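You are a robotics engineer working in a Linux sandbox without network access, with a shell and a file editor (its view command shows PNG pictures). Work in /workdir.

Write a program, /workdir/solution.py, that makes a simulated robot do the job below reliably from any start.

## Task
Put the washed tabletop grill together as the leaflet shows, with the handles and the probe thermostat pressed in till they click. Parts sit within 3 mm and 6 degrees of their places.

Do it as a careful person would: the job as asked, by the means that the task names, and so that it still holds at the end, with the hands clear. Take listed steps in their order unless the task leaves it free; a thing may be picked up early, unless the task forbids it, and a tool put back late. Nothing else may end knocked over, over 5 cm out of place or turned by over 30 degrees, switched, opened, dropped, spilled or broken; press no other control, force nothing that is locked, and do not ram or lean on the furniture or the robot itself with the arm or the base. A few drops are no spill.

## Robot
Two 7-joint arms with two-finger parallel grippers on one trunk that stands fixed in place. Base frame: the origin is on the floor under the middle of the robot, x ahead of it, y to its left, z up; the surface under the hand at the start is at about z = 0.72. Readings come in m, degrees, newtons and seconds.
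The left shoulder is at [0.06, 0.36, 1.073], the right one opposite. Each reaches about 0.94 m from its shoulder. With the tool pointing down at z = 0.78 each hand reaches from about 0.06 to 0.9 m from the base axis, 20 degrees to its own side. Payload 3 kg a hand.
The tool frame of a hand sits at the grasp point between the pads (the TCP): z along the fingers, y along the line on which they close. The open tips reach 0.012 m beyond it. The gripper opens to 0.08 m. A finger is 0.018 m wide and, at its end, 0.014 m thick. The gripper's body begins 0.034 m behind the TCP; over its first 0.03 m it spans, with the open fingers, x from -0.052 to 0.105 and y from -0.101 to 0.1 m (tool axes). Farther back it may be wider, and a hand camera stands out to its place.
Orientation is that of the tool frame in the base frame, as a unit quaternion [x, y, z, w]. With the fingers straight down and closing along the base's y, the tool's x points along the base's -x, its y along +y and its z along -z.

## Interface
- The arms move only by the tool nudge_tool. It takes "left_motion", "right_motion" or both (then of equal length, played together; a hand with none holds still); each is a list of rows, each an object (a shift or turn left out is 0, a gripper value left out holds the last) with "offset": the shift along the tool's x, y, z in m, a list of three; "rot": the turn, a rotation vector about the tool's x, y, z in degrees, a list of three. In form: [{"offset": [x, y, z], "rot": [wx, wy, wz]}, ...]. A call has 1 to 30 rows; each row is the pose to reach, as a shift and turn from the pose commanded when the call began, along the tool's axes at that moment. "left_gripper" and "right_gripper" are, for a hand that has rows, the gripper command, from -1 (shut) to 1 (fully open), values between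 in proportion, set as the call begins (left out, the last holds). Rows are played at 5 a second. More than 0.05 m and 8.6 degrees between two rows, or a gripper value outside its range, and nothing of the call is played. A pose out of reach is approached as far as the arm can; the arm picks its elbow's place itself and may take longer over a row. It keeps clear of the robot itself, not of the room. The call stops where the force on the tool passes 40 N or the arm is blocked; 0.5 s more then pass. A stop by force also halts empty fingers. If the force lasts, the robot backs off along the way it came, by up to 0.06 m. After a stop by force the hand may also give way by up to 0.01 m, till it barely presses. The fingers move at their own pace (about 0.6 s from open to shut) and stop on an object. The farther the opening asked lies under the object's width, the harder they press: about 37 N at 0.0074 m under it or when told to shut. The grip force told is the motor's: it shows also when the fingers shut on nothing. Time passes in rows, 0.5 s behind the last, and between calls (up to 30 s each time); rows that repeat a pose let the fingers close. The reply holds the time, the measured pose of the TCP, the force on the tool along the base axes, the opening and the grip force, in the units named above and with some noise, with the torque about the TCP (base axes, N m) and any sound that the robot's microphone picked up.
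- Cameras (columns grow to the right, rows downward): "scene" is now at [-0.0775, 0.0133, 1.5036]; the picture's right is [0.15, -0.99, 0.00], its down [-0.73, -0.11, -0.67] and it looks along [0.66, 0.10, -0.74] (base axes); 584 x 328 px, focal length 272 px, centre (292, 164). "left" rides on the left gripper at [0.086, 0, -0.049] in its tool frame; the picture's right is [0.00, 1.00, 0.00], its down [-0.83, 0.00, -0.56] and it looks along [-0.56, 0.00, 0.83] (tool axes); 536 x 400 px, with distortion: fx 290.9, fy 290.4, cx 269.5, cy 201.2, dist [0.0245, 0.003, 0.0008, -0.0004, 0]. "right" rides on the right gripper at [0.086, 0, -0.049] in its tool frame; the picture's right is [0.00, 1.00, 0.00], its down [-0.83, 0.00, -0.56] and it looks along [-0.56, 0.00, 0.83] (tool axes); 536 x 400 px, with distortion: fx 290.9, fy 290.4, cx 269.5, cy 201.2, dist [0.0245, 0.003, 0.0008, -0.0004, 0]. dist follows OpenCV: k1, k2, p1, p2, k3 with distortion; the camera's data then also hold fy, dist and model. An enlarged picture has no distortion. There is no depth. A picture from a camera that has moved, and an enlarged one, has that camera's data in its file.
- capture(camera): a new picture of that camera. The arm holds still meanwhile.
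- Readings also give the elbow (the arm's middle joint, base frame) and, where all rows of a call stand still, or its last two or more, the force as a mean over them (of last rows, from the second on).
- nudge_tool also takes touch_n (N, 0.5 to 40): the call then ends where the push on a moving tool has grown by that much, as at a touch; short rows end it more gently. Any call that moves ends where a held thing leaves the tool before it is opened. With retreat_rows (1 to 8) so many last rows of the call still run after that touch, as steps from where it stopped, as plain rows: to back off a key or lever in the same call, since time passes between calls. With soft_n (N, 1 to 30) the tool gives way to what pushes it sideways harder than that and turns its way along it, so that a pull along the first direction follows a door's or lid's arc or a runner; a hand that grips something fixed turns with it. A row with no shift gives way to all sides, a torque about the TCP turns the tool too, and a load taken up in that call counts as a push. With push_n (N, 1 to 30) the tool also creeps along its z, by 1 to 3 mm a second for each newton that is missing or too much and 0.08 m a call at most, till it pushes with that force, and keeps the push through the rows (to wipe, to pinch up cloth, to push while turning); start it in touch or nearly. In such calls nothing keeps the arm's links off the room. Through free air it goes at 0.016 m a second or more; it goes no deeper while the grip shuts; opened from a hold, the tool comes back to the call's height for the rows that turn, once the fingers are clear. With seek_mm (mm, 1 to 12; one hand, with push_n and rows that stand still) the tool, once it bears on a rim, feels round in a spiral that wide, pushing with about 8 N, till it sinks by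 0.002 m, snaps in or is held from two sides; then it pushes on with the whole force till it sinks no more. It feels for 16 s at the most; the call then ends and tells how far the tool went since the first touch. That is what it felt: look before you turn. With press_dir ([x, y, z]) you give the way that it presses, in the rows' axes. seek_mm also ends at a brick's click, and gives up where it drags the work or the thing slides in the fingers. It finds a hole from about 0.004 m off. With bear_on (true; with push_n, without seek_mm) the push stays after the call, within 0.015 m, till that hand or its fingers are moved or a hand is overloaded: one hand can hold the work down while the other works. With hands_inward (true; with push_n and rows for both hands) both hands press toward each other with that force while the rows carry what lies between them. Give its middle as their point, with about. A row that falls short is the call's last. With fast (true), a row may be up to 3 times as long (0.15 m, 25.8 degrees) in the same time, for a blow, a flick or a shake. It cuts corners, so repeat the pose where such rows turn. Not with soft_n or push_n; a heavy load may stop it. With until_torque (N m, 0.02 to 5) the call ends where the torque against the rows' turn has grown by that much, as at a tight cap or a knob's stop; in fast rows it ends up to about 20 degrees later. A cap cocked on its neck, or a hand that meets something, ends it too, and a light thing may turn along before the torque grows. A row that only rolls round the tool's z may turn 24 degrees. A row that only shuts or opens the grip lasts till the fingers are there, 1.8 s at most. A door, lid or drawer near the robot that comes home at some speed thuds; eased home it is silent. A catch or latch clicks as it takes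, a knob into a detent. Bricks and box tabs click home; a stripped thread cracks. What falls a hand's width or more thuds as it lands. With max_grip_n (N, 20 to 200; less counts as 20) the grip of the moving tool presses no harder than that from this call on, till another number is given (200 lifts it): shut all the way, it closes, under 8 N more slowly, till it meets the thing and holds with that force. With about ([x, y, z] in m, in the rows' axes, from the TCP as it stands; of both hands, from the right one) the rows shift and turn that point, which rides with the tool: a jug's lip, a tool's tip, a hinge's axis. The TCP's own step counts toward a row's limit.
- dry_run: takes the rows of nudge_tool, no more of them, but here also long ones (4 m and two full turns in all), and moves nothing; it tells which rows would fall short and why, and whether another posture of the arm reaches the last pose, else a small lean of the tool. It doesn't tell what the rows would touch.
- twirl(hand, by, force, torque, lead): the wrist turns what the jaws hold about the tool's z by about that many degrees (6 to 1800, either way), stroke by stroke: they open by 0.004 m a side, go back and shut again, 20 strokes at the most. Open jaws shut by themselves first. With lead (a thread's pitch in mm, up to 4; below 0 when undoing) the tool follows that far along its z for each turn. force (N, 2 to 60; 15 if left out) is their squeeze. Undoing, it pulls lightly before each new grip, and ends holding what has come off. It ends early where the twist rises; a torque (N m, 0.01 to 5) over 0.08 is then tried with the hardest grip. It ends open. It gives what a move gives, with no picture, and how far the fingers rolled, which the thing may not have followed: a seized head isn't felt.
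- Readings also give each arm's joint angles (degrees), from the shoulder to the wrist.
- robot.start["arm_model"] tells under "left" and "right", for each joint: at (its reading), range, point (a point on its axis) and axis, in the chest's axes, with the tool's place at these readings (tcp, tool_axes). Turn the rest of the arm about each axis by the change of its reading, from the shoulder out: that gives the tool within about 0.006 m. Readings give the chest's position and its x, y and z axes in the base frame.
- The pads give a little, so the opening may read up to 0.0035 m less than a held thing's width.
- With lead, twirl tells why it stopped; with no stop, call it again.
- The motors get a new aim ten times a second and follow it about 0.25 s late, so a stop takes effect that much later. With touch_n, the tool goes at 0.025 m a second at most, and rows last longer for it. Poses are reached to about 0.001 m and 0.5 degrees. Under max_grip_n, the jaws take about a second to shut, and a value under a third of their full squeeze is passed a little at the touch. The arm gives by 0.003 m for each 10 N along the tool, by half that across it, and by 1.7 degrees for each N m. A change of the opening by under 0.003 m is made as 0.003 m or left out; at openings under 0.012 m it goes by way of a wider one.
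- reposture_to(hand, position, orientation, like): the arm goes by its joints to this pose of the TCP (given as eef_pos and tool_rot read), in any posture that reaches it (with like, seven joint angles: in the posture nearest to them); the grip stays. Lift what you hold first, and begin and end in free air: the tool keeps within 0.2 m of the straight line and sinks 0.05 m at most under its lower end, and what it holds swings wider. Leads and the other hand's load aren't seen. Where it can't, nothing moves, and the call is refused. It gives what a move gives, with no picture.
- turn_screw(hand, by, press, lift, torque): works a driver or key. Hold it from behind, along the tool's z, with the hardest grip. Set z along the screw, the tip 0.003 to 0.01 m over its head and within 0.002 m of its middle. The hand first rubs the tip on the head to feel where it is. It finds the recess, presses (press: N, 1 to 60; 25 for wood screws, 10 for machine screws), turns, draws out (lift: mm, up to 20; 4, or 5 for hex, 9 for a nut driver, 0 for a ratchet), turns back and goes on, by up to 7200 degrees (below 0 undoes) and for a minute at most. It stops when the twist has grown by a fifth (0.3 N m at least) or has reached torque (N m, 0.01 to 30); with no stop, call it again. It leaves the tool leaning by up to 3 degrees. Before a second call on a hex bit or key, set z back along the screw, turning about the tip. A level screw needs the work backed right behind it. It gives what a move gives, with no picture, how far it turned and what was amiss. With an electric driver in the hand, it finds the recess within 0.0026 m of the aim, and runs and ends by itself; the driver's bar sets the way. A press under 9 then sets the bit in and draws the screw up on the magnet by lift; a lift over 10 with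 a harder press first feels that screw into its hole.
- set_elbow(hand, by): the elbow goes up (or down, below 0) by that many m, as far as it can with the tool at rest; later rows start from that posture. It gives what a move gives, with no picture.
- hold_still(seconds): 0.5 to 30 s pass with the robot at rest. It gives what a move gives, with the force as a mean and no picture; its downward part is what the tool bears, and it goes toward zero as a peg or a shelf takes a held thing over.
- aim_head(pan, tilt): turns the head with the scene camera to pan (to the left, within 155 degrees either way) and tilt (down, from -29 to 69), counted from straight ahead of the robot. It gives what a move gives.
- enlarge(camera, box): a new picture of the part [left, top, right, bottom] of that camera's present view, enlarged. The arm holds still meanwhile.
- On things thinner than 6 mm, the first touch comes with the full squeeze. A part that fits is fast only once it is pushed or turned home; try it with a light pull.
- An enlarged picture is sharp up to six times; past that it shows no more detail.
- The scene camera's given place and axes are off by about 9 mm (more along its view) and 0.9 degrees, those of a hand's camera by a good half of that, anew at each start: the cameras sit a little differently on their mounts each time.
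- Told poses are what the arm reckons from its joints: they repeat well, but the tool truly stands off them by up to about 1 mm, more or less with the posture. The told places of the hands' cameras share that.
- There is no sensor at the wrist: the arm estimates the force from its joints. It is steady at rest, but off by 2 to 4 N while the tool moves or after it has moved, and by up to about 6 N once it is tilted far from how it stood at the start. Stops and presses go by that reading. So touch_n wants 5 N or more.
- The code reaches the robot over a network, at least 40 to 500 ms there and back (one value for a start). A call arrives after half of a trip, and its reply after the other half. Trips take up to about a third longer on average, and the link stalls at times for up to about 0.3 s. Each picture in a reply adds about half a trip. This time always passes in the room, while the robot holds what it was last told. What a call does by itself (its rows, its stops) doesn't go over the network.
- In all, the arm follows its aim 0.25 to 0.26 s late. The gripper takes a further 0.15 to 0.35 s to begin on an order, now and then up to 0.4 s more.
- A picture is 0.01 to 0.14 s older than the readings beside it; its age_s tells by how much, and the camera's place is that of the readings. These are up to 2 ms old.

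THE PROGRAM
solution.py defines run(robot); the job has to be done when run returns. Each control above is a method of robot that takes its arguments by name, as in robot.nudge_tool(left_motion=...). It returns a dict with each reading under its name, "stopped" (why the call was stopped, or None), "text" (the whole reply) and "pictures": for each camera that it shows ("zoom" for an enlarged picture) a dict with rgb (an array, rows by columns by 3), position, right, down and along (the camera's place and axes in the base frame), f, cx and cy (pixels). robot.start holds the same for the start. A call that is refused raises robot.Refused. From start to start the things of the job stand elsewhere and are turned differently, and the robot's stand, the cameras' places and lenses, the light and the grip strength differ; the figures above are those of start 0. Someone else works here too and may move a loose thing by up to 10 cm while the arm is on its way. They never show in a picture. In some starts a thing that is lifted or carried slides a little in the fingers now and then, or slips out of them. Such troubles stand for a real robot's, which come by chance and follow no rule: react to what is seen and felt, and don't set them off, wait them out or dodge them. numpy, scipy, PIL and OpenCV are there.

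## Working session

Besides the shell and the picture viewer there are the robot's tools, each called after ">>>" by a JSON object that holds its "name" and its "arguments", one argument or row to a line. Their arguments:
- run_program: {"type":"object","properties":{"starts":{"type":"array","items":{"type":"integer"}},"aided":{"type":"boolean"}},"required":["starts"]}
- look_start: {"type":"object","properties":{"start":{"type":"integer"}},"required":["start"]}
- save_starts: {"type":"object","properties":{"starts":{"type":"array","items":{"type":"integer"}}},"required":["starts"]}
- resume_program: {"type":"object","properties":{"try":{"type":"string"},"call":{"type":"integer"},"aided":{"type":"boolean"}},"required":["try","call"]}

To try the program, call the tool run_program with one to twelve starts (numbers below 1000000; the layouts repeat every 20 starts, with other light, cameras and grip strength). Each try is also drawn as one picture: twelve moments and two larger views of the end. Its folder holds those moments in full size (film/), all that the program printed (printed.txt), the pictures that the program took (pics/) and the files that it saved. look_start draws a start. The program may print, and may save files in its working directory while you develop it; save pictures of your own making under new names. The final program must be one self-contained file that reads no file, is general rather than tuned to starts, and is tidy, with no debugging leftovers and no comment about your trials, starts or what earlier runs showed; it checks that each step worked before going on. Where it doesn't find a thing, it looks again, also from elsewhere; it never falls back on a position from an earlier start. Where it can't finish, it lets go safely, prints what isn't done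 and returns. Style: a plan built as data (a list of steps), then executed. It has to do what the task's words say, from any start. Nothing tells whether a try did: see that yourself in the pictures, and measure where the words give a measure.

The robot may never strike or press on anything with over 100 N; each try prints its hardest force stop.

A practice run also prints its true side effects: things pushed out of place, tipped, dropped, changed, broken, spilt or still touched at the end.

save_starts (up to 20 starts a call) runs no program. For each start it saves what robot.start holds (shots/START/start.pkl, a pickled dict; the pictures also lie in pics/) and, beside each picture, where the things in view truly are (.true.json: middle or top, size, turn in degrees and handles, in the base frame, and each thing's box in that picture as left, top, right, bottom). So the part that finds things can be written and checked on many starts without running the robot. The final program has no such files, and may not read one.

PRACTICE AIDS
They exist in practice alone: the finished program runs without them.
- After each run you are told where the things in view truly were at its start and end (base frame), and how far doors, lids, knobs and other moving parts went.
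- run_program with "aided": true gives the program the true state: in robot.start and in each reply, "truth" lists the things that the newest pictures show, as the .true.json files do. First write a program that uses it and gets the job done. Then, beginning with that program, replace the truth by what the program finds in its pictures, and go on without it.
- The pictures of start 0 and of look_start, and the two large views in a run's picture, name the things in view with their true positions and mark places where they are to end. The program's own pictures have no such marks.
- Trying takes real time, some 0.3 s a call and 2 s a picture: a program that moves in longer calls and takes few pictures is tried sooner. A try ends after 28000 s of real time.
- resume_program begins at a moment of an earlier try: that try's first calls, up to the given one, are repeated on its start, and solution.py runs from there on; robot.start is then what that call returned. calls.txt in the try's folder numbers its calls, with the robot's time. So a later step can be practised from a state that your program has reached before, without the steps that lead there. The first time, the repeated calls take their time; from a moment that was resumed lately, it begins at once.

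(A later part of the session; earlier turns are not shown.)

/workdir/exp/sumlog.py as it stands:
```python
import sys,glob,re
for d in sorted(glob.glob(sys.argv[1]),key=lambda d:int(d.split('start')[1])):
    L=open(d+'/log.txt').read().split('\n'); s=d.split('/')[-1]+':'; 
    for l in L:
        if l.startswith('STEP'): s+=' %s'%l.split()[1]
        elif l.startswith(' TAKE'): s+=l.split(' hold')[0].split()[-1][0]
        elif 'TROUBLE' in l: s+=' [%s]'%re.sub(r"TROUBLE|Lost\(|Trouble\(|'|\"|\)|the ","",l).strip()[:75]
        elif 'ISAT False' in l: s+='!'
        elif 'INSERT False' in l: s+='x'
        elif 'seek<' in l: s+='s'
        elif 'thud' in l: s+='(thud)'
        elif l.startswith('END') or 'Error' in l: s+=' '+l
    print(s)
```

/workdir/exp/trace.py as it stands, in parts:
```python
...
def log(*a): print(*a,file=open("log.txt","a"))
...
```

>>> {"name": "run_program", "arguments": {
  "starts": [42,44,46,52,53,58,40,50]
}}

```text
start 42: the program ran to its end; ended at 1090 s after 510 calls; force stops 0; side effects: none; picture: runs/017_start42/film.png
truly, at the start (base frame, m): grill housing middle [0.665, 0.265, 0.751], turned -90.0 degrees; cooking plate middle [0.589, 0.616, 0.739], turned -84.0 degrees; heat reflector middle [0.767, 0.634, 0.735], turned -84.0 degrees; insulator middle [0.65, 0.05, 0.739], turned -90.0 degrees; insulator middle [0.65, 0.007, 0.739], turned -90.0 degrees; insulator middle [0.594, 0.088, 0.728], turned 3.0 degrees; insulator middle [0.65, -0.079, 0.739], turned -90.0 degrees; heating element middle [0.813, -0.054, 0.737], turned 74.0 degrees; grease chute middle [0.65, -0.128, 0.739], turned -90.0 degrees; grease cup middle [0.554, -0.075, 0.739], turned -90.0 degrees; bun warmer middle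 [0.68, -0.228, 0.733], turned 173.0 degrees; long splash guard middle [0.855, 0.24, 0.759], turned -96.0 degrees; sloped splash guard middle [0.83, 0.243, 0.759], turned -96.0 degrees; sloped splash guard middle [0.805, 0.245, 0.759], turned -96.0 degrees; carrying handle middle [0.705, 0.018, 0.751], turned 0.0 degrees; carrying handle middle [0.705, -0.092, 0.751], turned 0.0 degrees
truly, at the end (base frame, m): grill housing middle [0.665, 0.265, 0.751], turned -90.0 degrees; cooking plate middle [0.666, 0.265, 0.79], turned -90.0 degrees; heat reflector middle [0.666, 0.264, 0.767], turned -90.0 degrees; insulator middle [0.72, 0.17, 0.773], turned -131.0 degrees; insulator middle [0.72, 0.36, 0.773], turned -88.0 degrees; insulator middle [0.61, 0.17, 0.773], turned -159.0 degrees; insulator middle [0.61, 0.36, 0.773], turned -64.0 degrees; heating element middle [0.666, 0.265, 0.771], turned -90.0 degrees; grease chute middle [0.577, 0.264, 0.771], turned -90.0 degrees; grease cup middle [0.592, 0.265, 0.743], turned -90.0 degrees; bun warmer middle [0.709, 0.268, 0.826], turned 90.0 degrees; long splash guard middle [0.755, 0.264, 0.799], turned -90.0 degrees; sloped splash guard middle [0.67, 0.397, 0.799], turned 0.0 degrees; sloped splash guard middle [0.67, 0.138, 0.799], turned 0.0 degrees; carrying handle middle [0.665, 0.418, 0.782], turned 90.0 degrees; carrying handle middle [0.665, 0.112, 0.782], turned -90.0 degrees

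start 44: the program ran to its end; ended at 1948 s after 812 calls; force stops 0; side effects: none; picture: runs/017_start44/film.png
truly, at the start (base frame, m): grill housing middle [0.565, 0.115, 0.751], turned -90.0 degrees; cooking plate middle [0.495, 0.505, 0.739], turned -108.0 degrees; heat reflector middle [0.665, 0.449, 0.735], turned -108.0 degrees; insulator middle [0.545, -0.111, 0.739], turned -87.0 degrees; insulator middle [0.643, -0.066, 0.728], turned -10.0 degrees; insulator middle [0.55, -0.197, 0.739], turned -87.0 degrees; insulator middle [0.552, -0.24, 0.739], turned -87.0 degrees; heating element middle [0.685, -0.189, 0.737], turned -87.0 degrees; grease chute middle [0.555, -0.289, 0.739], turned -87.0 degrees; grease cup middle [0.433, -0.249, 0.739], turned 15.0 degrees; bun warmer middle [0.573, -0.342, 0.736], turned 3.0 degrees; long splash guard middle [0.766, 0.077, 0.759], turned -91.0 degrees; sloped splash guard middle [0.741, 0.078, 0.759], turned -91.0 degrees; sloped splash guard middle [0.716, 0.078, 0.759], turned -91.0 degrees; carrying handle middle [0.602, -0.14, 0.751], turned 3.0 degrees; carrying handle middle [0.608, -0.25, 0.751], turned 3.0 degrees
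truly, at the end (base frame, m): grill housing middle [0.565, 0.115, 0.751], turned -90.0 degrees; cooking plate middle [0.564, 0.115, 0.79], turned -90.0 degrees; heat reflector middle [0.565, 0.116, 0.767], turned -90.0 degrees; insulator middle [0.51, 0.21, 0.773], turned -8.0 degrees; insulator middle [0.51, 0.02, 0.773], turned 53.0 degrees; insulator middle [0.62, 0.21, 0.773], turned -15.0 degrees; insulator middle [0.62, 0.02, 0.773], turned -136.0 degrees; heating element middle [0.565, 0.114, 0.771], turned -90.0 degrees; grease chute middle [0.476, 0.114, 0.771], turned -90.0 degrees; grease cup middle [0.433, -0.249, 0.739], turned 15.0 degrees; bun warmer middle [0.573, -0.342, 0.736], turned 3.0 degrees; long splash guard middle [0.652, 0.116, 0.799], turned -90.0 degrees; sloped splash guard middle [0.569, 0.243, 0.799], turned 0.0 degrees; sloped splash guard middle [0.57, -0.016, 0.799], turned 0.0 degrees; carrying handle middle [0.565, 0.268, 0.782], turned 90.0 degrees; carrying handle middle [0.565, -0.038, 0.782], turned -90.0 degrees
Stopped, since no bun warmer is to be found. Not put in: bun warmer, probe thermostat, grease cup.

start 46: the program ran to its end; ended at 1052 s after 529 calls; force stops 0; side effects: none; picture: runs/017_start46/film.png
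truly, at the start (base frame, m): grill housing middle [0.565, 0.215, 0.751], turned -90.0 degrees; cooking plate middle [0.458, 0.583, 0.739], turned -93.0 degrees; heat reflector middle [0.636, 0.575, 0.735], turned -93.0 degrees; insulator middle [0.55, 0.0, 0.739], turned -90.0 degrees; insulator middle [0.55, -0.043, 0.739], turned -90.0 degrees; insulator middle [0.476, 0.043, 0.728], turned -176.0 degrees; heating element middle [0.686, -0.085, 0.737], turned -90.0 degrees; grease chute middle [0.55, -0.178, 0.739], turned -90.0 degrees; grease cup middle [0.433, -0.124, 0.739], turned 115.0 degrees; bun warmer middle [0.574, -0.316, 0.73], turned -5.0 degrees; long splash guard middle [0.765, 0.229, 0.759], turned -91.0 degrees; sloped splash guard middle [0.74, 0.229, 0.759], turned -91.0 degrees; sloped splash guard middle [0.715, 0.23, 0.759], turned -91.0 degrees; carrying handle middle [0.605, -0.032, 0.751], turned 0.0 degrees; carrying handle middle [0.605, -0.142, 0.751], turned 0.0 degrees; probe thermostat middle [0.458, -0.02, 0.743], turned -90.0 degrees
truly, at the end (base frame, m): grill housing middle [0.565, 0.215, 0.751], turned -90.0 degrees; cooking plate middle [0.566, 0.214, 0.79], turned -90.0 degrees; heat reflector middle [0.564, 0.215, 0.767], turned -90.0 degrees; insulator middle [0.509, 0.31, 0.773], turned -176.0 degrees; insulator middle [0.619, 0.12, 0.773], turned -142.0 degrees; insulator middle [0.51, 0.119, 0.773], turned 98.0 degrees; heating element middle [0.566, 0.214, 0.771], turned -89.0 degrees; grease cup middle [0.433, -0.124, 0.739], turned 115.0 degrees; bun warmer middle [0.574, -0.316, 0.73], turned -5.0 degrees; long splash guard middle [0.765, 0.229, 0.759], turned -91.0 degrees; sloped splash guard middle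 [0.74, 0.229, 0.759], turned -91.0 degrees; sloped splash guard middle [0.715, 0.23, 0.759], turned -91.0 degrees; carrying handle middle [0.565, 0.368, 0.782], turned 90.0 degrees; carrying handle middle [0.5, -0.028, 0.734], turned -28.0 degrees; probe thermostat middle [0.457, -0.02, 0.743], turned -90.0 degrees; plate drying board middle [0.541, 0.579, 0.723], turned -93.0 degrees
Stopped, since no carrying handle is to be found. Not put in: carrying handle, sloped splash guard, sloped splash guard, long splash guard, bun warmer, probe thermostat, grease cup.

start 52: the program ran to its end; ended at 986 s after 526 calls; force stops 0; side effects: none; picture: runs/017_start52/film.png
truly, at the start (base frame, m): grill housing middle [0.615, 0.115, 0.751], turned -90.0 degrees; cooking plate middle [0.531, 0.475, 0.739], turned -94.0 degrees; heat reflector middle [0.71, 0.463, 0.735], turned -94.0 degrees; insulator middle [0.592, -0.123, 0.739], turned -90.0 degrees; insulator middle [0.573, -0.07, 0.728], turned 177.0 degrees; insulator middle [0.481, -0.045, 0.733], turned -165.0 degrees; insulator middle [0.625, -0.161, 0.739], turned -11.0 degrees; heating element middle [0.754, -0.187, 0.737], turned -86.0 degrees; grease chute middle [0.625, -0.289, 0.739], turned -86.0 degrees; grease cup middle [0.526, -0.242, 0.739], turned -86.0 degrees; bun warmer middle [0.644, -0.341, 0.736], turned 4.0 degrees; long splash guard middle [0.808, 0.133, 0.759], turned -95.0 degrees; sloped splash guard middle [0.783, 0.136, 0.759], turned -95.0 degrees; sloped splash guard middle [0.758, 0.138, 0.759], turned -95.0 degrees; carrying handle middle [0.67, -0.139, 0.751], turned 4.0 degrees; carrying handle middle [0.677, -0.249, 0.751], turned 4.0 degrees
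truly, at the end (base frame, m): grill housing middle [0.615, 0.115, 0.751], turned -90.0 degrees; cooking plate middle [0.615, 0.113, 0.79], turned -90.0 degrees; heat reflector middle [0.616, 0.114, 0.767], turned -90.0 degrees; heating element middle [0.616, 0.114, 0.771], turned -89.0 degrees; grease chute middle [0.525, 0.115, 0.771], turned -90.0 degrees; grease cup middle [0.542, 0.114, 0.743], turned -90.0 degrees; bun warmer middle [0.658, 0.114, 0.826], turned 90.0 degrees; long splash guard middle [0.706, 0.115, 0.799], turned -90.0 degrees; sloped splash guard middle [0.619, 0.243, 0.799], turned 0.0 degrees; sloped splash guard middle [0.621, -0.017, 0.799], turned 0.0 degrees; carrying handle middle [0.615, 0.268, 0.782], turned -90.0 degrees; carrying handle middle [0.616, -0.038, 0.782], turned -90.0 degrees; probe thermostat middle [0.499, 0.026, 0.748], turned -90.0 degrees; plate drying board middle [0.614, 0.469, 0.723], turned -94.0 degrees; fittings drying board middle [0.636, -0.23, 0.729], turned -86.0 degrees

start 53: the program ran to its end; ended at 1357 s after 636 calls; force stops 0; side effects: none; picture: runs/017_start53/film.png
truly, at the start (base frame, m): grill housing middle [0.515, 0.215, 0.751], turned -90.0 degrees; cooking plate middle [0.39, 0.621, 0.738], turned 84.0 degrees; heat reflector middle [0.626, 0.54, 0.735], turned -79.0 degrees; insulator middle [0.457, -0.206, 0.739], turned -45.0 degrees; insulator middle [0.515, -0.014, 0.739], turned -145.0 degrees; insulator middle [0.415, -0.196, 0.739], turned 72.0 degrees; insulator middle [0.606, -0.197, 0.739], turned 167.0 degrees; heating element middle [0.636, -0.085, 0.737], turned -90.0 degrees; grease chute middle [0.527, -0.223, 0.739], turned -57.0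 degrees; grease cup middle [0.405, -0.125, 0.739], turned -90.0 degrees; bun warmer middle [0.492, -0.323, 0.73], turned -166.0 degrees; long splash guard middle [0.71, 0.233, 0.759], turned -89.0 degrees; sloped splash guard middle [0.685, 0.232, 0.759], turned -89.0 degrees; sloped splash guard middle [0.66, 0.232, 0.759], turned -89.0 degrees; carrying handle middle [0.555, -0.032, 0.751], turned 0.0 degrees; carrying handle middle [0.555, -0.142, 0.751], turned 0.0 degrees
truly, at the end (base frame, m): grill housing middle [0.528, 0.217, 0.751], turned -89.0 degrees; cooking plate middle [0.531, 0.221, 0.79], turned -88.0 degrees; heat reflector middle [0.527, 0.217, 0.767], turned -89.0 degrees; heating element middle [0.527, 0.217, 0.771], turned -88.0 degrees; grease chute middle [0.438, 0.215, 0.771], turned -89.0 degrees; grease cup middle [0.404, -0.125, 0.739], turned -90.0 degrees; bun warmer middle [0.569, 0.224, 0.826], turned -89.0 degrees; long splash guard middle [0.614, 0.219, 0.799], turned 91.0 degrees; sloped splash guard middle [0.528, 0.349, 0.799], turned 1.0 degrees; sloped splash guard middle [0.536, 0.091, 0.799], turned 1.0 degrees; carrying handle middle [0.524, 0.37, 0.782], turned -89.0 degrees; carrying handle middle [0.532, 0.064, 0.782], turned -89.0 degrees; probe thermostat middle [0.413, 0.126, 0.748], turned -89.0 degrees; plate drying board middle [0.508, 0.54, 0.723], turned -92.0 degrees
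Stopped, since no probe thermostat is to be found. Not put in: probe thermostat, grease cup.

start 58: the program ran to its end; ended at 835 s after 448 calls; force stops 0; side effects: none; picture: runs/017_start58/film.png
truly, at the start (base frame, m): grill housing middle [0.565, 0.065, 0.751], turned -90.0 degrees; cooking plate middle [0.511, 0.422, 0.739], turned -86.0 degrees; heat reflector middle [0.689, 0.434, 0.735], turned -86.0 degrees; insulator middle [0.435, -0.108, 0.733], turned -154.0 degrees; insulator middle [0.55, -0.193, 0.739], turned -90.0 degrees; insulator middle [0.55, -0.236, 0.739], turned -90.0 degrees; insulator middle [0.557, -0.177, 0.739], turned 101.0 degrees; heating element middle [0.703, -0.248, 0.737], turned -98.0 degrees; grease chute middle [0.55, -0.328, 0.739], turned -90.0 degrees; grease cup middle [0.455, -0.275, 0.739], turned -90.0 degrees; bun warmer middle [0.565, -0.382, 0.736], turned 0.0 degrees; long splash guard middle [0.747, 0.023, 0.759], turned -93.0 degrees; sloped splash guard middle [0.722, 0.024, 0.759], turned -93.0 degrees; sloped splash guard middle [0.697, 0.025, 0.759], turned -93.0 degrees; carrying handle middle [0.605, -0.182, 0.751], turned 0.0 degrees; carrying handle middle [0.605, -0.292, 0.751], turned 0.0 degrees
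truly, at the end (base frame, m): grill housing middle [0.566, 0.065, 0.751], turned -89.0 degrees; cooking plate middle [0.566, 0.065, 0.79], turned -89.0 degrees; heat reflector middle [0.567, 0.064, 0.767], turned -90.0 degrees; insulator middle [0.512, -0.03, 0.773], turned 3.0 degrees; insulator middle [0.51, 0.159, 0.773], turned 100.0 degrees; heating element middle [0.566, 0.064, 0.771], turned -89.0 degrees; grease chute middle [0.477, 0.065, 0.771], turned -91.0 degrees; grease cup middle [0.493, 0.064, 0.743], turned -90.0 degrees; bun warmer middle [0.608, 0.068, 0.826], turned 91.0 degrees; long splash guard middle [0.653, 0.065, 0.799], turned -89.0 degrees; sloped splash guard middle [0.569, 0.194, 0.799], turned 1.0 degrees; sloped splash guard middle [0.573, -0.062, 0.799], turned 1.0 degrees; carrying handle middle [0.565, 0.218, 0.782], turned 91.0 degrees; carrying handle middle [0.568, -0.088, 0.782], turned -89.0 degrees; probe thermostat middle [0.45, -0.025, 0.748], turned -89.0 degrees; plate drying board middle [0.593, 0.428, 0.723], turned -86.0 degrees

start 40: the program ran to its end; ended at 1788 s after 657 calls; force stops 0; side effects: none; picture: runs/017_start40/film.png
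truly, at the start (base frame, m): grill housing middle [0.615, 0.265, 0.751], turned -90.0 degrees; cooking plate middle [0.516, 0.624, 0.739], turned -91.0 degrees; heat reflector middle [0.695, 0.62, 0.735], turned -91.0 degrees; insulator middle [0.482, 0.105, 0.733], turned -153.0 degrees; insulator middle [0.6, 0.007, 0.739], turned -90.0 degrees; insulator middle [0.6, -0.036, 0.739], turned -90.0 degrees; insulator middle [0.6, -0.079, 0.739], turned -90.0 degrees; heating element middle [0.736, -0.035, 0.737], turned -90.0 degrees; grease chute middle [0.6, -0.128, 0.739], turned -90.0 degrees; grease cup middle [0.505, -0.075, 0.739], turned -90.0 degrees; bun warmer middle [0.685, -0.242, 0.733], turned 174.0 degrees; long splash guard middle [0.802, 0.27, 0.759], turned -96.0 degrees; sloped splash guard middle [0.777, 0.272, 0.759], turned -96.0 degrees; sloped splash guard middle [0.752, 0.274, 0.759], turned -96.0 degrees; carrying handle middle [0.655, 0.018, 0.751], turned 0.0 degrees; carrying handle middle [0.655, -0.092, 0.751], turned 0.0 degrees
truly, at the end (base frame, m): grill housing middle [0.604, 0.259, 0.751], turned -87.0 degrees; cooking plate middle [0.606, 0.258, 0.79], turned -85.0 degrees; heat reflector middle [0.605, 0.258, 0.767], turned -87.0 degrees; insulator middle [0.555, 0.161, 0.773], turned 108.0 degrees; heating element middle [0.605, 0.258, 0.771], turned -87.0 degrees; grease chute middle [0.516, 0.252, 0.771], turned -86.0 degrees; grease cup middle [0.504, -0.075, 0.739], turned -90.0 degrees; bun warmer middle [0.685, -0.242, 0.733], turned 174.0 degrees; long splash guard middle [0.809, 0.27, 0.759], turned -95.0 degrees; sloped splash guard middle [0.773, 0.254, 0.739], turned -95.0 degrees; sloped splash guard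 middle [0.601, 0.385, 0.799], turned 3.0 degrees; carrying handle middle [0.595, 0.411, 0.782], turned 94.0 degrees; carrying handle middle [0.613, 0.106, 0.782], turned -87.0 degrees; probe thermostat middle [0.507, 0.03, 0.743], turned -90.0 degrees; plate drying board middle [0.599, 0.622, 0.723], turned -91.0 degrees
Stopped, since the sloped splash guard is not where it was. Not put in: sloped splash guard, sloped splash guard, long splash guard, bun warmer, probe thermostat, grease cup.

start 50: the program ran to its end; ended at 1921 s after 685 calls; force stops 0; side effects: none; picture: runs/017_start50/film.png
truly, at the start (base frame, m): grill housing middle [0.665, 0.165, 0.751], turned -90.0 degrees; cooking plate middle [0.595, 0.54, 0.739], turned -90.0 degrees; heat reflector middle [0.774, 0.539, 0.735], turned -90.0 degrees; insulator middle [0.65, -0.05, 0.739], turned -90.0 degrees; insulator middle [0.65, -0.093, 0.739], turned -90.0 degrees; insulator middle [0.665, -0.136, 0.739], turned -14.0 degrees; insulator middle [0.65, -0.179, 0.739], turned -90.0 degrees; heating element middle [0.832, -0.197, 0.734], turned -175.0 degrees; grease chute middle [0.65, -0.228, 0.739], turned -90.0 degrees; grease cup middle [0.533, -0.177, 0.739], turned 132.0 degrees; bun warmer middle [0.698, -0.337, 0.733], turned 156.0 degrees; long splash guard middle [0.861, 0.119, 0.759], turned -90.0 degrees; sloped splash guard middle [0.836, 0.119, 0.759], turned -90.0 degrees; sloped splash guard middle [0.811, 0.119, 0.759], turned -90.0 degrees; carrying handle middle [0.705, -0.082, 0.751], turned 0.0 degrees; carrying handle middle [0.705, -0.192, 0.751], turned 0.0 degrees
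truly, at the end (base frame, m): grill housing middle [0.665, 0.165, 0.751], turned -90.0 degrees; cooking plate middle [0.664, 0.165, 0.79], turned -90.0 degrees; heat reflector middle [0.666, 0.164, 0.767], turned -90.0 degrees; insulator middle [0.719, 0.259, 0.773], turned -64.0 degrees; insulator middle [0.72, 0.07, 0.773], turned -85.0 degrees; heating element middle [0.666, 0.164, 0.771], turned -90.0 degrees; grease cup middle [0.533, -0.177, 0.739], turned 132.0 degrees; bun warmer middle [0.698, -0.337, 0.733], turned 156.0 degrees; long splash guard middle [0.859, 0.119, 0.759], turned -91.0 degrees; sloped splash guard middle [0.675, 0.311, 0.81], turned 2.0 degrees; sloped splash guard middle [0.672, 0.292, 0.809], turned 1.0 degrees; carrying handle middle [0.665, 0.318, 0.782], turned 90.0 degrees; carrying handle middle [0.665, 0.012, 0.782], turned -90.0 degrees; probe thermostat middle [0.557, -0.07, 0.743], turned -90.0 degrees; plate drying board middle [0.678, 0.539, 0.723], turned -90.0 degrees
Stopped, since the sloped splash guard is not free to be grasped. Not put in: sloped splash guard, sloped splash guard, long splash guard, bun warmer, probe thermostat, grease cup.
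```

```bash
cd /workdir; python3 exp/sumlog.py 'runs/017_*'
```

```text
017_start40: 0ls 1l 2l 3l 4l 5l 6r 7l 8ls! 9r 10lsxsxsx [sloped splash guard does not go into its place call 321]lsxsxsx [sloped splash guard does not go into its place call 375]l [sloped splash guard is not where it was call 389]l [sloped splash guard is not free to be grasped call 403]lsxsxs!!lsxsxsx [sloped splash guard does not go into its place call 495]lsxsxsx [sloped splash guard does not go into its place call 554]l [sloped splash guard cannot be made out in fingers call 579] [(choose sloped splash guard cannot be brought to its place by either hand c]l [sloped splash guard is not where it was call 622]l [sloped splash guard is not where it was call 638]l [sloped splash guard is not where it was call 654] END t 1788 real 3204 calls 657
017_start42: 0l 1l 2l 3l 4l 5rrl 6rr 7l 8l 9r 10l 11l 12l 13ls 14r 15r END t 1090 real 1648 calls 510
017_start44: 0r 1l 2l 3r 4r 5llr 6r 7l 8l 9r 10l 11lsxsxsx [sloped splash guard does not go into its place call 382]r! 12l! 13 [(choose bun warmer cannot be brought to its place by either hand call 471] [(choose bun warmer cannot be brought to its place by either hand call 476] [(choose bun warmer cannot be brought to its place by either hand call 480] [(choose bun warmer cannot be brought to its place by either hand call 484] [(choose bun warmer cannot be brought to its place by either hand call 488] [(choose bun warmer cannot be brought to its place by either hand call 496] [(choose bun warmer cannot be brought to its place by either hand call 504] [(choose bun warmer cannot be brought to its place by either hand call 528] [(choose bun warmer cannot be brought to its place by either hand call 536] [(choose bun warmer cannot be brought to its place by either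 hand call 608] [(choose bun warmer cannot be brought to its place by either hand call 684] [(choose no bun warmer is to be found call 811] END t 1948 real 2828 calls 812
017_start46: 0r 1l 2l 3l 4l 5rrl 6r 7l 8l 9r [carrying handle slipped out of fingers call 317] [(choose no carrying handle is to be found call 421] [(choose no carrying handle is to be found call 528] END t 1052 real 1467 calls 529
017_start50: 0r 1l 2l 3l 4l 5r 6r 7l 8l 9r 10lsxsxsx [sloped splash guard does not go into its place call 325]l [sloped splash guard is not where it was call 346]l [sloped splash guard is not free to be grasped call 382]l [sloped splash guard is not free to be grasped call 419]l [sloped splash guard is not free to be grasped call 440]l [sloped splash guard is not free to be grasped call 475]l [sloped splash guard is not free to be grasped call 496]l [sloped splash guard is not free to be grasped call 531]l [sloped splash guard is not free to be grasped call 554]ls!!ls!!lsxs!! END t 1920 real 3182 calls 685
017_start52: 0r 1l 2l 3r 4l 5l [insulator is not where it was call 155]rrl 6r 7l 8l 9r 10ls 11l 12ls!!l 13r 14l 15l! END t 986 real 1626 calls 526
017_start53: 0r 1l 2l 3l 4l 5r 6r 7l 8l 9r 10ls!!l! 11ls 12l [long splash guard is not where it was call 374]l 13r 14rs [probe thermostat has not stayed in its place call 466] [(choose no probe thermostat is to be found call 559] [(choose no probe thermostat is to be found call 634] END t 1357 real 2153 calls 636
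017_start58: 0r 1l 2l 3r 4r 5r 6r 7l 8r 9r 10ls 11r!!r 12l 13r 14l 15l END t 834 real 1289 calls 448
```

```bash
cd /workdir; cat > exp/sl.sh <<'E'
#!/bin/bash
# sl.sh run_start step [maxlines]
awk -v s="$2" '/^STEP/{on=($2==s)} on' runs/$1/log.txt | grep -v 'go<move\|follow_housing\|close_view' | sed 's/{.touch_n.: \([0-9]*\)}/T\1/; s/  */ /g; s/\[ /[/g; s/in housing/@/; s/np.float64//g; s/array//g' | cut -c1-${4:-200} | head -${3:-40}
E
chmod +x exp/sl.sh; exp/sl.sh 017_start50 10 32 260; exp/sl.sh 017_start58 10 20 260
```

```text
STEP 10 sloped splash guard call 285 t 584 real 903
 TAKE sloped splash guard left hold 10 slack -4 at [173.8 -45.4 5.7 3.8 -4. -89.5] to [5. 129. 44. 0. 0. 0.]
 FIT f121_take_guard 0.85/175 moved [-0.4 -0.2 -0.1 -0.9 0.2 -0.2] @ [173.6 -44.9 5.7 3.2 -3.1 -89.7]
 FIT f122_take_guard 0.85/175 moved [-0.6 -0.2 0. -0.9 0.3 -0.2] @ [173.6 -44.8 5.7 3.3 -3. -89.7]
 #292 t602 l go<feel<take n8 T7 err [0. 0.1 -0.6 0.3 -0.2 -0.1] F [-1.1 -1.4 -0.3] gap 9.4 q 
 #293 t605 l go<feel<take n10 T5 err [-0.1 -0.5 0.4 -0.1 -0.1 -0.1] F [-0.7 -0.1 -1. ] gap 9.4 q [21 68 -7 54 5 50 -74] 
 #294 t606 l go<take<take n4 err [0. 0.6 -0.3 0. 0. 0. ] F [0.2 -2.2 -1.7] gap 9.4 q 
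 #295 t608 l set_gap<take<take n4 g0 err [0. -0.1 0.1 0. 0. 0. ] F [-0.1 -2. -1.6] gap 1.4 q 
 #296 t611 l go<feel<take n10 T14 err [-0.1 -0.2 0.2 0. 0. 0. ] F [-0.6 -0.7 -3.2] gap 1.4 q [21 64 -7 58 5 51 -74] 
 FIT f125_line_up_guard 0.80/140 0.94/70 0.59/70 moved [-1.6 -0.3 1.9 -0.1 1.1 0.1] @ [2.5 125.3 96.2 0.1 0.9 0.3]
 FIT f126_line_up_guard 0.85/140 0.91/70 0.80/70 moved [-4.1 -0.6 5.8 -0.1 3.2 0.2] @ [0.1 124.9 100.1 0.1 3. 0.5]
 FIT f129_line_up_guard 0.88/140 0.91/70 0.83/70 moved [-1.8 -0.4 3. -0.2 1.3 0.1] @ [3.6 127. 74.6 -0.4 1.2 -0.1]
 #307 t626 l go<feel<insert n20 T8 err [-1.6 -0.3 -26.8 0.1 -0.5 -0.3] F [-0.1 -1.6 -0.1] gap 1.4 q [31 31 -24 116 22 34 -8] stopped in row 8 (left hand): TOUCH 
 #308 t630 l seek<insert<insert n3 {'push_n': 8, 'seek_mm': 4, 'press_dir': [0.0517442545550731, -0.004461162211695611, 0.9986504043719511]} err [2.1 -1.4 6.9 -0.7 -3.7 0.1] F [-0.8 -1.1 1.7] gap 1.4 q stopped in row 3 (left hand): it sank and bears again, or 
 INSERT False off [-1.3 -1.9 13.9] clicked False
 #309 t633 l go<feel<put n9 T14 err [-0.1 0.2 0.4 -0. -0.1 0.1] F [-0.3 -1.1 -1.8] gap 1.4 q [31 30 -25 116 20 35 -8] 
 FIT f132_line_up_guard 0.93/140 0.93/70 0.94/70 moved [-0. -0.2 0.9 -0.1 -0. 0.1] @ [5.1 127.7 72.6 -0.1 -0.2 0.1]
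 #313 t637 l go<feel<insert n20 T8 err [-2.1 -0.7 -25.7 0.1 -0.1 -0.1] F [-0.5 -3.6 -1. ] gap 1.4 q [30 32 -24 116 21 34 -8] stopped in row 8 (left hand): TOUCH 
 #314 t655 l seek<insert<insert n3 {'push_n': 8, 'seek_mm': 4, 'press_dir': [0.04373803698222518, -0.006591451749733693, 0.9990212895052701]} err [4. -1. 5.3 -0.5 -2.4 0.6] F [-0.3 -2.4 7.6] gap 1.4 q time: 654.7
 INSERT False off [-2.8 -1.8 14.2] clicked False
 #315 t657 l go<feel<put n6 T14 err [1.2 -0.9 4.9 -0.1 0. -0.1] F [-1.5 -3.7 -3.3] gap 1.4 q 
 FIT f135_line_up_guard 0.92/136 0.89/68 0.96/68 moved [0.3 -0.4 0.7 -0.5 -0.4 0.4] @ [4.2 126.7 67.8 -0.4 -0.4 0.5]
 FIT f138_line_up_guard 0.92/140 0.91/70 0.93/70 moved [-0.5 -0. 1.2 -0.1 0.3 -0. ] @ [3.7 127.5 73.4 -0. 0.4 -0. ]
 #323 t664 l go<feel<insert n20 T8 err [-0.8 -0.6 -25.6 0.3 -0.2 -0.2] F [-1.3 -4. 0.2] gap 1.4 q [29 32 -23 116 20 34 -7] stopped in row 8 (left hand): TOUCH 
 #324 t681 l seek<insert<insert n3 {'push_n': 8, 'seek_mm': 4, 'press_dir': [0.04368073846902152, -0.012714036016703829, 0.9989646371994195]} err [0.9 -4.3 3.6 -1.8 -1.3 -0.1] F [2.4 0.3 7.3] gap 1.4 q time: 681.4
 INSERT False off [-1. -5.2 15.9] clicked False
 #325 t683 l go<feel<put n6 T14 err [1.8 -1.6 3.4 0.7 -0.1 -0.2] F [0.2 -1.2 -2.7] gap 1.4 q 
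 TROUBLE Trouble('the sloped splash guard does not go into its place') call 325
 #330 t693 l go<feel<recover n6 T6 err [-0. 0.6 -0.7 -0.2 -0.3 0.5] F [-0.7 -0.1 -0.5] gap 1.4 q 
 #331 t695 l go<feel<recover n18 T6 err [-2.2 5. -25.1 0.2 0.2 -0.1] F [-0.2 -0.5 0.2] gap 1.4 q [18 65 -1 58 1 48 -74] stopped in row 7 (left hand): TOUCH 
 #332 t696 l set_gap<let_go<recover n4 g10.4 err [0.1 0. -0.1 0. 0. 0. ] F [-0.7 -0.2 -0.2] gap 10.6 q 
 FIT f139_examine_guard 0.38/352 0.28/169 0.46/183 moved [-3. 1.3 -2.7 0. 0.2 1.5] @ [51.6 -215.4 -2.1 -5. -1.9 91.2]
STEP 10 sloped splash guard call 266 t 515 real 792
 TAKE sloped splash guard left hold 0 slack 0 at [158.7 -39.9 5.3 3. -2.4 -93. ] to [5. 129. 44. 0. 0. 0.]
 FIT f122_take_guard 0.91/213 moved [-0.2 0.5 -0. 0.3 0.1 -0.2] @ [159.2 -39.8 5.3 3.3 -2.5 -93.2]
 #272 t534 l go<feel<take n9 T7 err [0.4 0.5 -0.1 -0. 0.1 -0. ] F [-0.6 0.2 0.6] gap 9.3 q [29 56 1 75 -4 46 -62] 
 #273 t536 l go<feel<take n9 T5 err [0.4 -0.5 0.2 -0.1 -0.4 -0.1] F [-0.8 0.4 0.3] gap 9.3 q [28 56 1 75 -4 45 -62] 
 #274 t538 l set_gap<take<take n4 g0 err [-1.2 0.3 -0.1 0. 0. 0. ] F [-0.4 -0.2 -0.1] gap 1.5 q 
 #275 t541 l go<feel<take n10 T14 err [0.3 0.1 -0.2 0.1 0.1 0. ] F [0.4 0.3 -0.8] gap 1.5 q [28 53 1 76 -4 47 -62] 
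 FIT f125_line_up_guard 0.93/219 0.93/147 0.92/72 moved [-0.1 -0.1 -0.3 -0.1 0. 0. ] @ [4.8 127.4 93.5 -0.4 0.1 -0.2]
 FIT f128_line_up_guard 0.92/207 0.91/147 0.97/60 moved [-0.2 -0. 0. -0. 0.1 0. ] @ [5.1 127.6 71.8 0. 0.2 -0.2]
 #286 t556 l go<feel<insert n19 T8 err [-0.5 0.1 -20.5 -0.1 -0.3 0.1] F [-0.1 -0.2 -0.3] gap 1.5 q [33 24 -15 125 11 32 10] stopped in row 11 (left hand): TOUCH 
 #287 t560 l seek<insert<insert n3 {'push_n': 8, 'seek_mm': 4, 'press_dir': [0.007091885446388849, -0.003984193067357008, 0.9999669151359049]} err [1.6 0. 14. -0.7 0. -0.1] F [0.9 -0.9 -0.5] gap 1.5 q stopped in row 3 (left hand): it sank and bears again, or i
 INSERT True off [-1. 0.2 0.5] clicked False
 #288 t562 l set_gap<let_go<put n4 g10.5 err [-0.1 0. 0. 0. 0. 0. ] F [0.4 -1.1 -0.6] gap 10.5 q 
 FIT f131_verify_guard 0.80/397 0.83/214 0.72/183 moved [-0.3 -0. 0.2 1.1 0.1 -0.1] @ [4.7 128.9 44.2 1.1 0.1 -0.1]
 FIT f132_verify_guard 0.79/398 0.81/214 0.74/184 moved [-1. -0.1 0.9 1.1 1. 0. ] @ [4.1 128.8 44.9 1.1 1. 0. ]
 ISAT True [-0.3 -0. 0.2 1.1 0.1 -0.1]
 ISAT True [-0.3 -0. 0.2 1.1 0.1 -0.1]
```

```bash
cd /workdir; for s in 10 11 12 13; do exp/sl.sh 017_start42 $s 40 200 | grep -v "take\|q \[.*\] $" ; done | cut -c1-190
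```

```text
STEP 10 sloped splash guard call 349 t 753 real 1109
 TAKE sloped splash guard left hold 0 slack 0 at [167.4 -23.8 3.7 2.9 -3.2 -95.7] to [5. 129. 44. 0. 0. 0.]
 FIT f160_line_up_guard 0.89/280 0.95/142 0.83/138 moved [-1.9 -0.2 -0.5 0. 0.3 -0. ] @ [3.6 128.4 93.5 -0. 0.1 0.3]
 FIT f163_line_up_guard 0.91/281 0.95/143 0.86/138 moved [-0.3 -0. -0. -0. -0.2 -0. ] @ [4.9 127.2 72.7 -0. -0.3 -0.2]
 #369 t799 l go<feel<insert n20 T8 err [-0.3 0.3 -6.7 -0.1 -0. -0. ] F [0.9 -0.1 0.7] gap 1.5 q [16 37 -20 107 19 39 -15] stopped in row 19 (left hand): TOUCH 
 INSERT True off [0.3 0.3 0.7] clicked False
 #370 t801 l set_gap<let_go<put n4 g10.5 err [1. -0.1 0.1 0. 0. 0. ] F [0.2 0. 0. ] gap 10.6 q 
 FIT f166_verify_guard 0.88/397 0.90/195 0.85/202 moved [-0.8 -0. 0.8 -2.6 0. 0.1] @ [4.1 129. 44.8 -2.6 0. 0.1]
 ISAT True [-0.8 -0. 0.8 -2.6 0. 0.1]
 ISAT True [-0.8 -0. 0.8 -2.6 0. 0.1]
STEP 11 sloped splash guard call 373 t 803 real 1194
 TAKE sloped splash guard left hold 0 slack 0 at [143. -21.5 3.6 3.3 -3.7 -95.6] to [5. -129. 44. 0. 0. 0.]
 FIT f170_line_up_guard 0.97/211 0.97/143 0.96/68 moved [-1.6 -0.4 0.1 -0.1 0.6 -0.1] @ [3.2 -127.4 94.4 -0.2 0.7 0.1]
 FIT f173_line_up_guard 0.94/208 0.93/144 0.98/64 moved [0.3 -0.1 -0.3 -0.1 -0.2 0. ] @ [4.5 -127.6 72.3 0.2 -0.3 0.1]
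 #391 t843 l go<feel<insert n20 T8 err [-0.5 -0.8 -6.1 0.1 -0.1 0.2] F [0.9 0.7 -0.7] gap 1.5 q [32 41 -15 97 14 43 11] stopped in row 19 (left hand): TOUCH 
 INSERT True off [0.5 -0.8 0.1] clicked False
 #392 t845 l set_gap<let_go<put n4 g10.5 err [0.1 0.9 -0. 0.1 -0. -0. ] F [1.3 0. -0.1] gap 10.6 q 
 FIT f176_verify_guard 0.91/400 0.96/203 0.84/196 moved [0.1 0.3 0.4 -0.1 -0. -0. ] @ [5.2 -128.6 44.4 -0.1 -0. -0. ]
 ISAT True [0.1 0.3 0.4 -0.1 -0. -0. ]
 ISAT True [0.1 0.3 0.4 -0.1 -0. -0. ]
STEP 12 long splash guard call 395 t 847 real 1263
 TAKE long splash guard left hold 0 slack -4 at [192. -27. 3.4 -2.8 -2.8 84.3] to [89. 0. 44. 0. 0. 90.]
 FIT f180_line_up_guard 0.94/132 0.92/87 0.98/44 moved [-3. -0.4 0.3 -0.1 0.3 -0. ] @ [91. 1.8 94.6 -0. 0.1 -90.1]
 FIT f183_line_up_guard 0.92/234 0.94/91 0.89/143 moved [0.2 -0.1 -0.9 -0. -0.1 0. ] @ [90.4 -1. 72.1 -0.1 0. -90.1]
 #414 t883 l go<feel<insert n19 T8 err [-0.4 -0.6 -6.5 0.2 0.2 0.2] F [-0.9 -0.2 0.5] gap 1.9 q [7 44 1 90 -1 47 -82] stopped in row 17 (left hand): TOUCH 
 INSERT True off [-0.6 -0.3 0.5] clicked False
 #415 t885 l set_gap<let_go<put n4 g10.9 err [0.2 1.1 -0. -0.1 -0.6 0. ] F [0.3 -0.3 0.3] gap 10.6 q 
 FIT f186_verify_guard 0.93/427 0.99/186 0.87/241 moved [1. 0.4 0.1 -1. -0. -0. ] @ [89.4 -1. 44.1 -0.8 0.7 -90. ]
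 ISAT True [1. 0.4 0.1 -1. -0. -0. ]
 ISAT True [1. 0.4 0.1 -1. -0. -0. ]
STEP 13 bun warmer call 418 t 887 real 1315
 TAKE bun warmer left hold 14 slack 0 at [12.7 -493.8 4.9 -0.4 2.6 83.1] to [43. 0. 96. 0. 0. 0.]
 FIT f190_line_up_warmer 0.90/389 0.89/63 0.91/326 moved [-0.9 2.8 -3.5 3.3 -0.3 -0.2] @ [42.9 1.9 143.1 3.2 -0.4 0.2]
 FIT f193_line_up_warmer 0.91/427 0.88/63 0.91/364 moved [-0.6 0.5 0. -0. 0.2 -0. ] @ [42.9 -1.1 124.3 -0.2 0.1 -0.2]
 #438 t928 l go<feel<insert n20 T8 err [-4.7 0.5 -7.7 -0.1 -0.7 -0. ] F [1.1 0.9 2.2] gap 46.0 q [-26 42 27 102 24 45 -112] stopped in row 16 (left hand): TOUCH 
 #439 t946 l seek<insert<insert n3 {'push_n': 8, 'seek_mm': 4, 'press_dir': [0.5588804867724746, 0.0009981202817656682, 0.8292476139615145]} err [4.7 -0.9 0.5 0.4 0.7 -0.3] F [-1.8 1.3 8.2] 
 INSERT True off [-0.3 3.9 0. ] clicked False
 #440 t949 l set_gap<let_go<put n4 g55.0 err [0. 0. 0. -0.1 -0.1 0.1] F [1. 0.2 2. ] gap 54.7 q 
 FIT f196_verify_warmer 0.83/722 0.84/244 0.83/478 moved [1.4 1. 0.6 -0.1 -0.9 0.1] @ [44.4 0.9 96.6 -0.1 -0.9 0.1]
 FIT f197_verify_warmer 0.82/722 0.82/243 0.80/480 moved [1.5 1.1 0.8 -0.1 -1.6 0.2] @ [44.5 1.1 96.8 -0.1 -1.6 0.2]
 ISAT True [1.4 1. 0.6 -0.1 -0.9 0.1]
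 ISAT True [1.4 1. 0.6 -0.1 -0.9 0.1]
```

```bash
cd /workdir; for s in 13; do exp/sl.sh 017_start53 $s 40 200 | grep -v "take" ; done | cut -c1-190;  awk '/^STEP/{on=($2==14)} on' runs/017_start53/log.txt | sed 's/  */ /g; s/\[ /[/g; s/in housing/@/; s/ q \[[^]]*\]//' | grep -v "take\|travel" | cut -c1-210 | head -36
```

```text
STEP 13 bun warmer call 403 t 790 real 1296
 TAKE bun warmer right hold 0 slack 0 at [-23.3 -538.5 2. -0.9 -1.5 -76. ] to [43. 0. 96. 0. 0. 0.]
 FIT f172_line_up_warmer 0.84/483 0.97/117 0.81/366 moved [-0.3 -1.5 0.1 -0.2 -0.5 0.2] @ [42. -0.7 146.5 0.2 -0.5 0.2]
 FIT f173_line_up_warmer 0.85/484 0.97/118 0.83/366 moved [-0.2 -1.7 0.2 -0.1 -1.5 0.2] @ [42.1 -0.9 146.7 0.3 -1.5 0.2]
 FIT f176_line_up_warmer 0.89/526 0.97/117 0.87/408 moved [0.1 -0.4 0.1 0.1 -0.6 0. ] @ [43.1 1.1 124.7 0.1 -0.6 -0.3]
 #421 t825 r go<feel<insert n20 T8 err [-0.9 -0.3 -6.1 0.4 0.2 -0.1] F [1.7 0.4 0.2] gap 45.8 q [44 57 8 66 -7 58 -38] stopped in row 20 (right hand): TOUCH 
 INSERT True off [0.4 0.9 0.1] clicked False
 #422 t827 r set_gap<let_go<put n4 g54.8 err [0.1 -0. 0.1 0. 0. 0. ] F [1.9 0.4 -0.1] gap 54.8 q 
 FIT f179_verify_warmer 0.87/807 0.85/315 0.86/492 moved [1.3 1.2 -0. 0.1 -2.2 -0. ] @ [44.3 1.1 96. 0.1 -2.2 -0. ]
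 ISAT True [1.3 1.2 -0. 0.1 -2.2 -0. ]
 ISAT True [1.3 1.2 -0. 0.1 -2.2 -0. ]
STEP 14 probe thermostat call 425 t 829 real 1361
 TAKE probe thermostat right hold 2 slack 0 at [-95. -234.3 6.5 0.5 -0.1 0.4] to [-104. -88. 10. 0. 0. 0.]
 #429 t836 r go<move<settle n4 err [0.5 0.3 0.4 0. -0.1 -0.2] F [1.2 0.1 -0.5] gap 51.8 q 
 FIT f182_follow_housing_housing 0.94/63 moved [0.5 -0.7 -0. -0. -0. 0.3] @ [0.5 -0.7 -0. -0. -0. 0.3]
 FIT f183_close_view_housing 0.00/0 moved [0. 0. 0. 0. 0. 0.] @ [0. 0. 0. 0. 0. 0.]
 FIT f184_line_up_thermostat 0.82/97 0.82/97 0.00/0 moved [-1.3 -0. -2.3 -0.1 0.1 0.5] @ [-151.1 -87.6 30.2 0.2 0.6 0.2]
 FIT f185_line_up_thermostat 0.81/97 0.81/97 0.00/0 moved [-1.5 -0.2 -2.4 -0.7 0.3 0.5] @ [-151.3 -87.8 30.1 -0.5 0.7 0.3]
 #440 t853 r go<move<line_up n3 err [0.6 -0.1 -0.7 -0.2 0.2 -0.1] F [1.6 -0.3 -3.1] gap 39.7 q 
 #441 t854 r go<move<settle n4 err [-0.8 -0.2 0.4 -0.2 0.1 -0.2] F [0.8 0.6 -2.2] gap 39.7 q 
 FIT f186_follow_housing_housing 0.94/69 moved [0.6 -0.6 -0. -0. -0. 0.3] @ [0.6 -0.6 -0. -0. -0. 0.3]
 FIT f187_close_view_housing 0.53/17 moved [-1. -0.1 0.1 -0. -0. -0. ] @ [-1. -0.1 0.1 -0. -0. -0. ]
 FIT f188_line_up_thermostat 0.79/96 0.79/96 0.00/0 moved [-0.4 -0. -0.1 -0.1 0. 0.1] @ [-150.7 -87.2 9.9 -0.2 0.3 0.3]
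 FIT f189_line_up_thermostat 0.79/96 0.79/97 0.00/0 moved [-0.5 -0.1 -0.2 -0.3 0.2 0.1] @ [-150.8 -87.2 9.9 -0.4 0.4 0.3]
 #444 t856 r go<move<settle n3 err [0.8 0.1 0. 0.3 -0.1 0.2] F [1.3 0.1 -1.6] gap 39.7 q 
 #445 t859 r go<feel<level_with_table n14 {'touch_n': 5} err [-0.7 -0.1 -3.7 0. 0.6 -0. ] F [1.9 0.7 0.7] gap 39.7 stopped in row 13 (right hand): TOUCH 
 #446 t860 r go<move<settle n3 err [0.3 0.3 0.5 0.1 -0.4 0.2] F [1.8 0.2 -2.9] gap 39.7 q 
 #447 t863 r go<feel<insert n28 {'touch_n': 8} err [-42. 0.6 -0.5 0.2 0.3 0.6] F [0.1 0.4 -0.6] gap 39.7 stopped in row 8 (right hand): TOUCH 
 #448 t880 r seek<insert<insert n3 {'push_n': 8, 'seek_mm': 4, 'press_dir': [0.9997752694940142, -0.019845296738369583, 0.007454844434153783]} err [19.1 1.7 -6.2 -2.9 -3.5 -2.5] F [2.1 -0.3 -1. ] gap 39.8 q sto
 #449 t882 r go<feel<insert n20 {'touch_n': 16} err [-20.2 0.8 -2.6 -1.2 -1.1 -0.8] F [2.3 0.2 -2.5] gap 39.8 stopped in row 9 (right hand): TOUCH 
 #450 SOUND ['heard: snap']
 #450 t887 r go<feel<insert n20 {'touch_n': 25} err [-6.6 2.4 2.3 -0.3 -0.3 -0.4] F [-14.5 -6.5 -2.8] gap 39.8 
 #451 t890 r go<feel<insert n15 {'touch_n': 25} err [-9. 1.6 1.3 -0.7 -1.2 -1.4] F [-19.6 -6.8 0.8] gap 39.8 
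 INSERT True off [13. -1.5 -1.4] clicked True
 #452 t892 r set_gap<let_go<put n4 g48.800000000000004 err [-0.3 0.2 -0.4 0.2 -0.5 -0.1] F [1.7 0.8 -1.6] gap 48.8 q 
 #453 t894 r go<move<let_go n6 err [0.6 -0.1 -0. 0. 0. 0. ] F [1.7 0.4 -0.2] gap 48.8 q 
 FIT f190_follow_housing_housing 0.33/191 moved [-2.8 -0.3 -0. -0. -0. 0.3] @ [-2.8 -0.3 -0. -0. -0. 0.3]
 FIT f191_close_view_housing 0.00/0 moved [0. 0. 0. 0. 0. 0.] @ [0. 0. 0. 0. 0. 0.]
 FIT f192_verify_thermostat 0.33/263 0.40/104 0.28/159 moved [-0.8 -0.2 -0.1 1.1 -1.3 0.3] @ [-104.8 -88.2 9.9 1.1 -1.3 0.3]
 FIT f193_verify_thermostat 0.36/263 0.42/104 0.30/159 moved [-0.5 1.5 0.4 2.4 -2.3 2.3] @ [-104.5 -86.5 10.4 2.4 -2.3 2.3]
 FIT f194_examine_thermostat 0.22/322 0.26/150 0.18/173 moved [-4.4 -2.7 -0.1 -1.3 0.3 0.8] @ [-108.4 -90.7 9.9 -1.3 0.3 0.8]
 FIT f195_examine_thermostat 0.23/305 0.30/132 0.18/173 moved [-6.2 -1.1 0.3 0.4 0.4 1.2] @ [-111. -89.4 10. 1.6 -0.9 1.5]
 TROUBLE Lost('the probe thermostat has not stayed in its place') call 466
 #468 t918 r go<move<let_go n6 err [-0.2 0.3 -0.2 -0. -0. -0.1] F [0.7 1.7 -0.5] gap 79.8 q 
 FIT f196_examine_thermostat 0.58/360 0.59/185 0.58/175 moved [1.6 -0.6 1.5 -0.3 -2.4 -0.6] @ [-161.7 -91.5 10.6 -0.3 -1.6 -178.6]
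 FIT f197_examine_thermostat 0.48/376 0.49/192 0.48/184 moved [1. 1. 1.3 1.8 -0.8 0.2] @ [-146.4 -60. 11.2 0.5 -0.5 125.1]
 RECOGNISE probe thermostat v [11, 12] [] missing 1 scores [0.63, 0.52, 0.5] 27s
```

```bash
cd /workdir; cat > exp/ins.sh <<'E'
#!/bin/bash
# ins.sh glob step
for d in runs/$1; do echo -n "${d##*start} s$2:"; awk -v s="$2" '/^STEP/{on=($2==s)} on' $d/log.txt | grep '<insert\|SOUND\|INSERT\|level_with\|ISAT' | sed "s/{.touch_n.: \([0-9]*\)}/T\1/; s/{.push_n[^}]*}//; s/  */ /g; s/\[ /[/g; s/ gap .*TOUCH.*/*/; s/ gap .*//; s/#[0-9]* t[0-9]* . //; s/go<feel<insert n[0-9]* //; s/#[0-9]* SOUND//; s/go<feel<level_with_table n[0-9]*/LV/; s/ *err / /" | sed -E 's/\[([-0-9.]+ [-0-9.]+ [-0-9.]+) [-0-9.]+ [-0-9.]+ [-0-9. ]+\]/[\1]/' | uniq | tr '\n' ';' | cut -c1-${3:-520}; echo; done
E
chmod +x exp/ins.sh; exp/ins.sh '017_start4[02]' 8;  exp/ins.sh '017_start5[28]' 9; exp/ins.sh '017_start42' 14;  exp/ins.sh '017_start5[28]' 14; exp/ins.sh '017_start5[28]' 15;  exp/ins.sh '017_start42' 15
```

```text
40 s8: T8 [-0.5 0.2 -20.8] F [-1.8 1.5 0.4]*; seek<insert<insert n3 [3.2 0.3 9.9] F [-0.7 0.1 2.1]; T16 [2.7 0.7 -26.9] F [-1.7 0.7 4.1]*;  ['heard: snap']; T25 [3.1 1.1 -25.9] F [-1.7 1.1 1.9]*; INSERT True off [-3. 1. 3.9] clicked True; ISAT False [-3.2 0.5 4.5]; ISAT True [-1.8 -1.2 0.3];

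42 s8: T8 [-0.3 -0.1 -7.7] F [-0.1 0.7 1.6]*; T16 [-0.1 -0.1 -23.7] F [-0.9 0.7 2.9]*;  ['heard: snap']; T25 [0.8 0.2 -22.4] F [-2.9 1.7 0.6]*; INSERT True off [-0.3 0.1 0.4] clicked True; ISAT True [0.4 -0. 0.9];

52 s9: T8 [-0.3 0.6 -6.8] F [0.3 -1. 0.6]*;  ['heard: snap']; T16 [-0.5 -0.2 -21.8] F [1.1 -0.7 0.7]*; INSERT True off [0.3 -0.1 -0.2] clicked True; ISAT True [1.3 0.2 0.1];

58 s9: T8 [-0.5 0.1 -7.5] F [2. -0.7 0.8]*;  ['heard: snap']; T16 [-0.1 -0.6 -22.3] F [-0.3 -2.5 0.3]*; INSERT True off [0.3 -0.4 0.3] clicked True; ISAT True [0.8 0.2 -0.2];

42 s14: LV T5 [0.4 -1. -2.2] F [-0.8 1.2 2. ]*; T8 [-6.5 -0.5 -2.5] F [-2.1 1.4 1.4]*;  ['heard: snap']; T16 [-20.1 0.4 -8.5] F [0.6 -0.6 1.4]*; INSERT True off [0.2 -0.2 0.9] clicked True; ISAT True [-0.4 -0.2 -0.];

52 s14: LV T5 [1. -0.1 -1.9] F [-0.7 1.4 0.4]*; T8 [-6.8 -0.7 -3.2] F [-0.7 1.4 -1.3]*;  ['heard: snap']; T16 [-19.5 -0.4 -8.1] F [3.1 -0.6 0.6]*; INSERT True off [0.9 0.3 0.8] clicked True; ISAT True [-0.3 -0.6 -0.8];

58 s14: LV T5 [1.3 0.1 -2.9] F [0.8 1. 1. ]*; T8 [-7.1 -0.3 -3.] F [-0.8 -0.1 -0.3]*; T16 [-21.7 0.1 -8.3] F [-1.1 -1.1 -0.1]*;  ['heard: snap']; T25 [-18.7 1.2 -7.4] F [1.3 -3.2 -2. ]*; INSERT True off [1.9 -1.2 0.6] clicked True; ISAT True [-0.6 -0.5 -0.2];

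52 s15: LV T5 [0.4 -0.2 -4.1] F [-0.6 0.3 0.9]*; T8 [-0.6 -0.7 -0.3] F [-1.2 -0.4 -0.4]; T8 [-6.7 0.6 0.5] F [-0.5 -0.4 0.5]*; INSERT True off [-0.7 -0.5 -0.5] clicked False; ISAT False [-3. -0.1 -1.7]; ISAT True [0.6 -0.9 0.3];

58 s15: LV T5 [0.6 0.2 -4.] F [-0.1 -0.9 0.1]*; T8 [0.1 0.9 -0.3] F [1.4 -2.4 -1.1]; T8 [-6.8 -0.3 -1.] F [-0.3 2.4 -0.9]*; INSERT True off [-0.9 0.3 -0.5] clicked False; ISAT True [-1.6 -0.2 -1.4];

42 s15: LV T5 [0.6 -0.5 -3.4] F [-0.6 -0.7 1.2]*; T8 [0.3 -0.5 -0.2] F [-1.5 1.7 0.4]; T8 [-7.4 -0.2 -0.8] F [-0.6 1.4 2. ]*; INSERT True off [-1.4 0.2 -0.7] clicked False; ISAT True [-0.4 -1.8 0.6];
```

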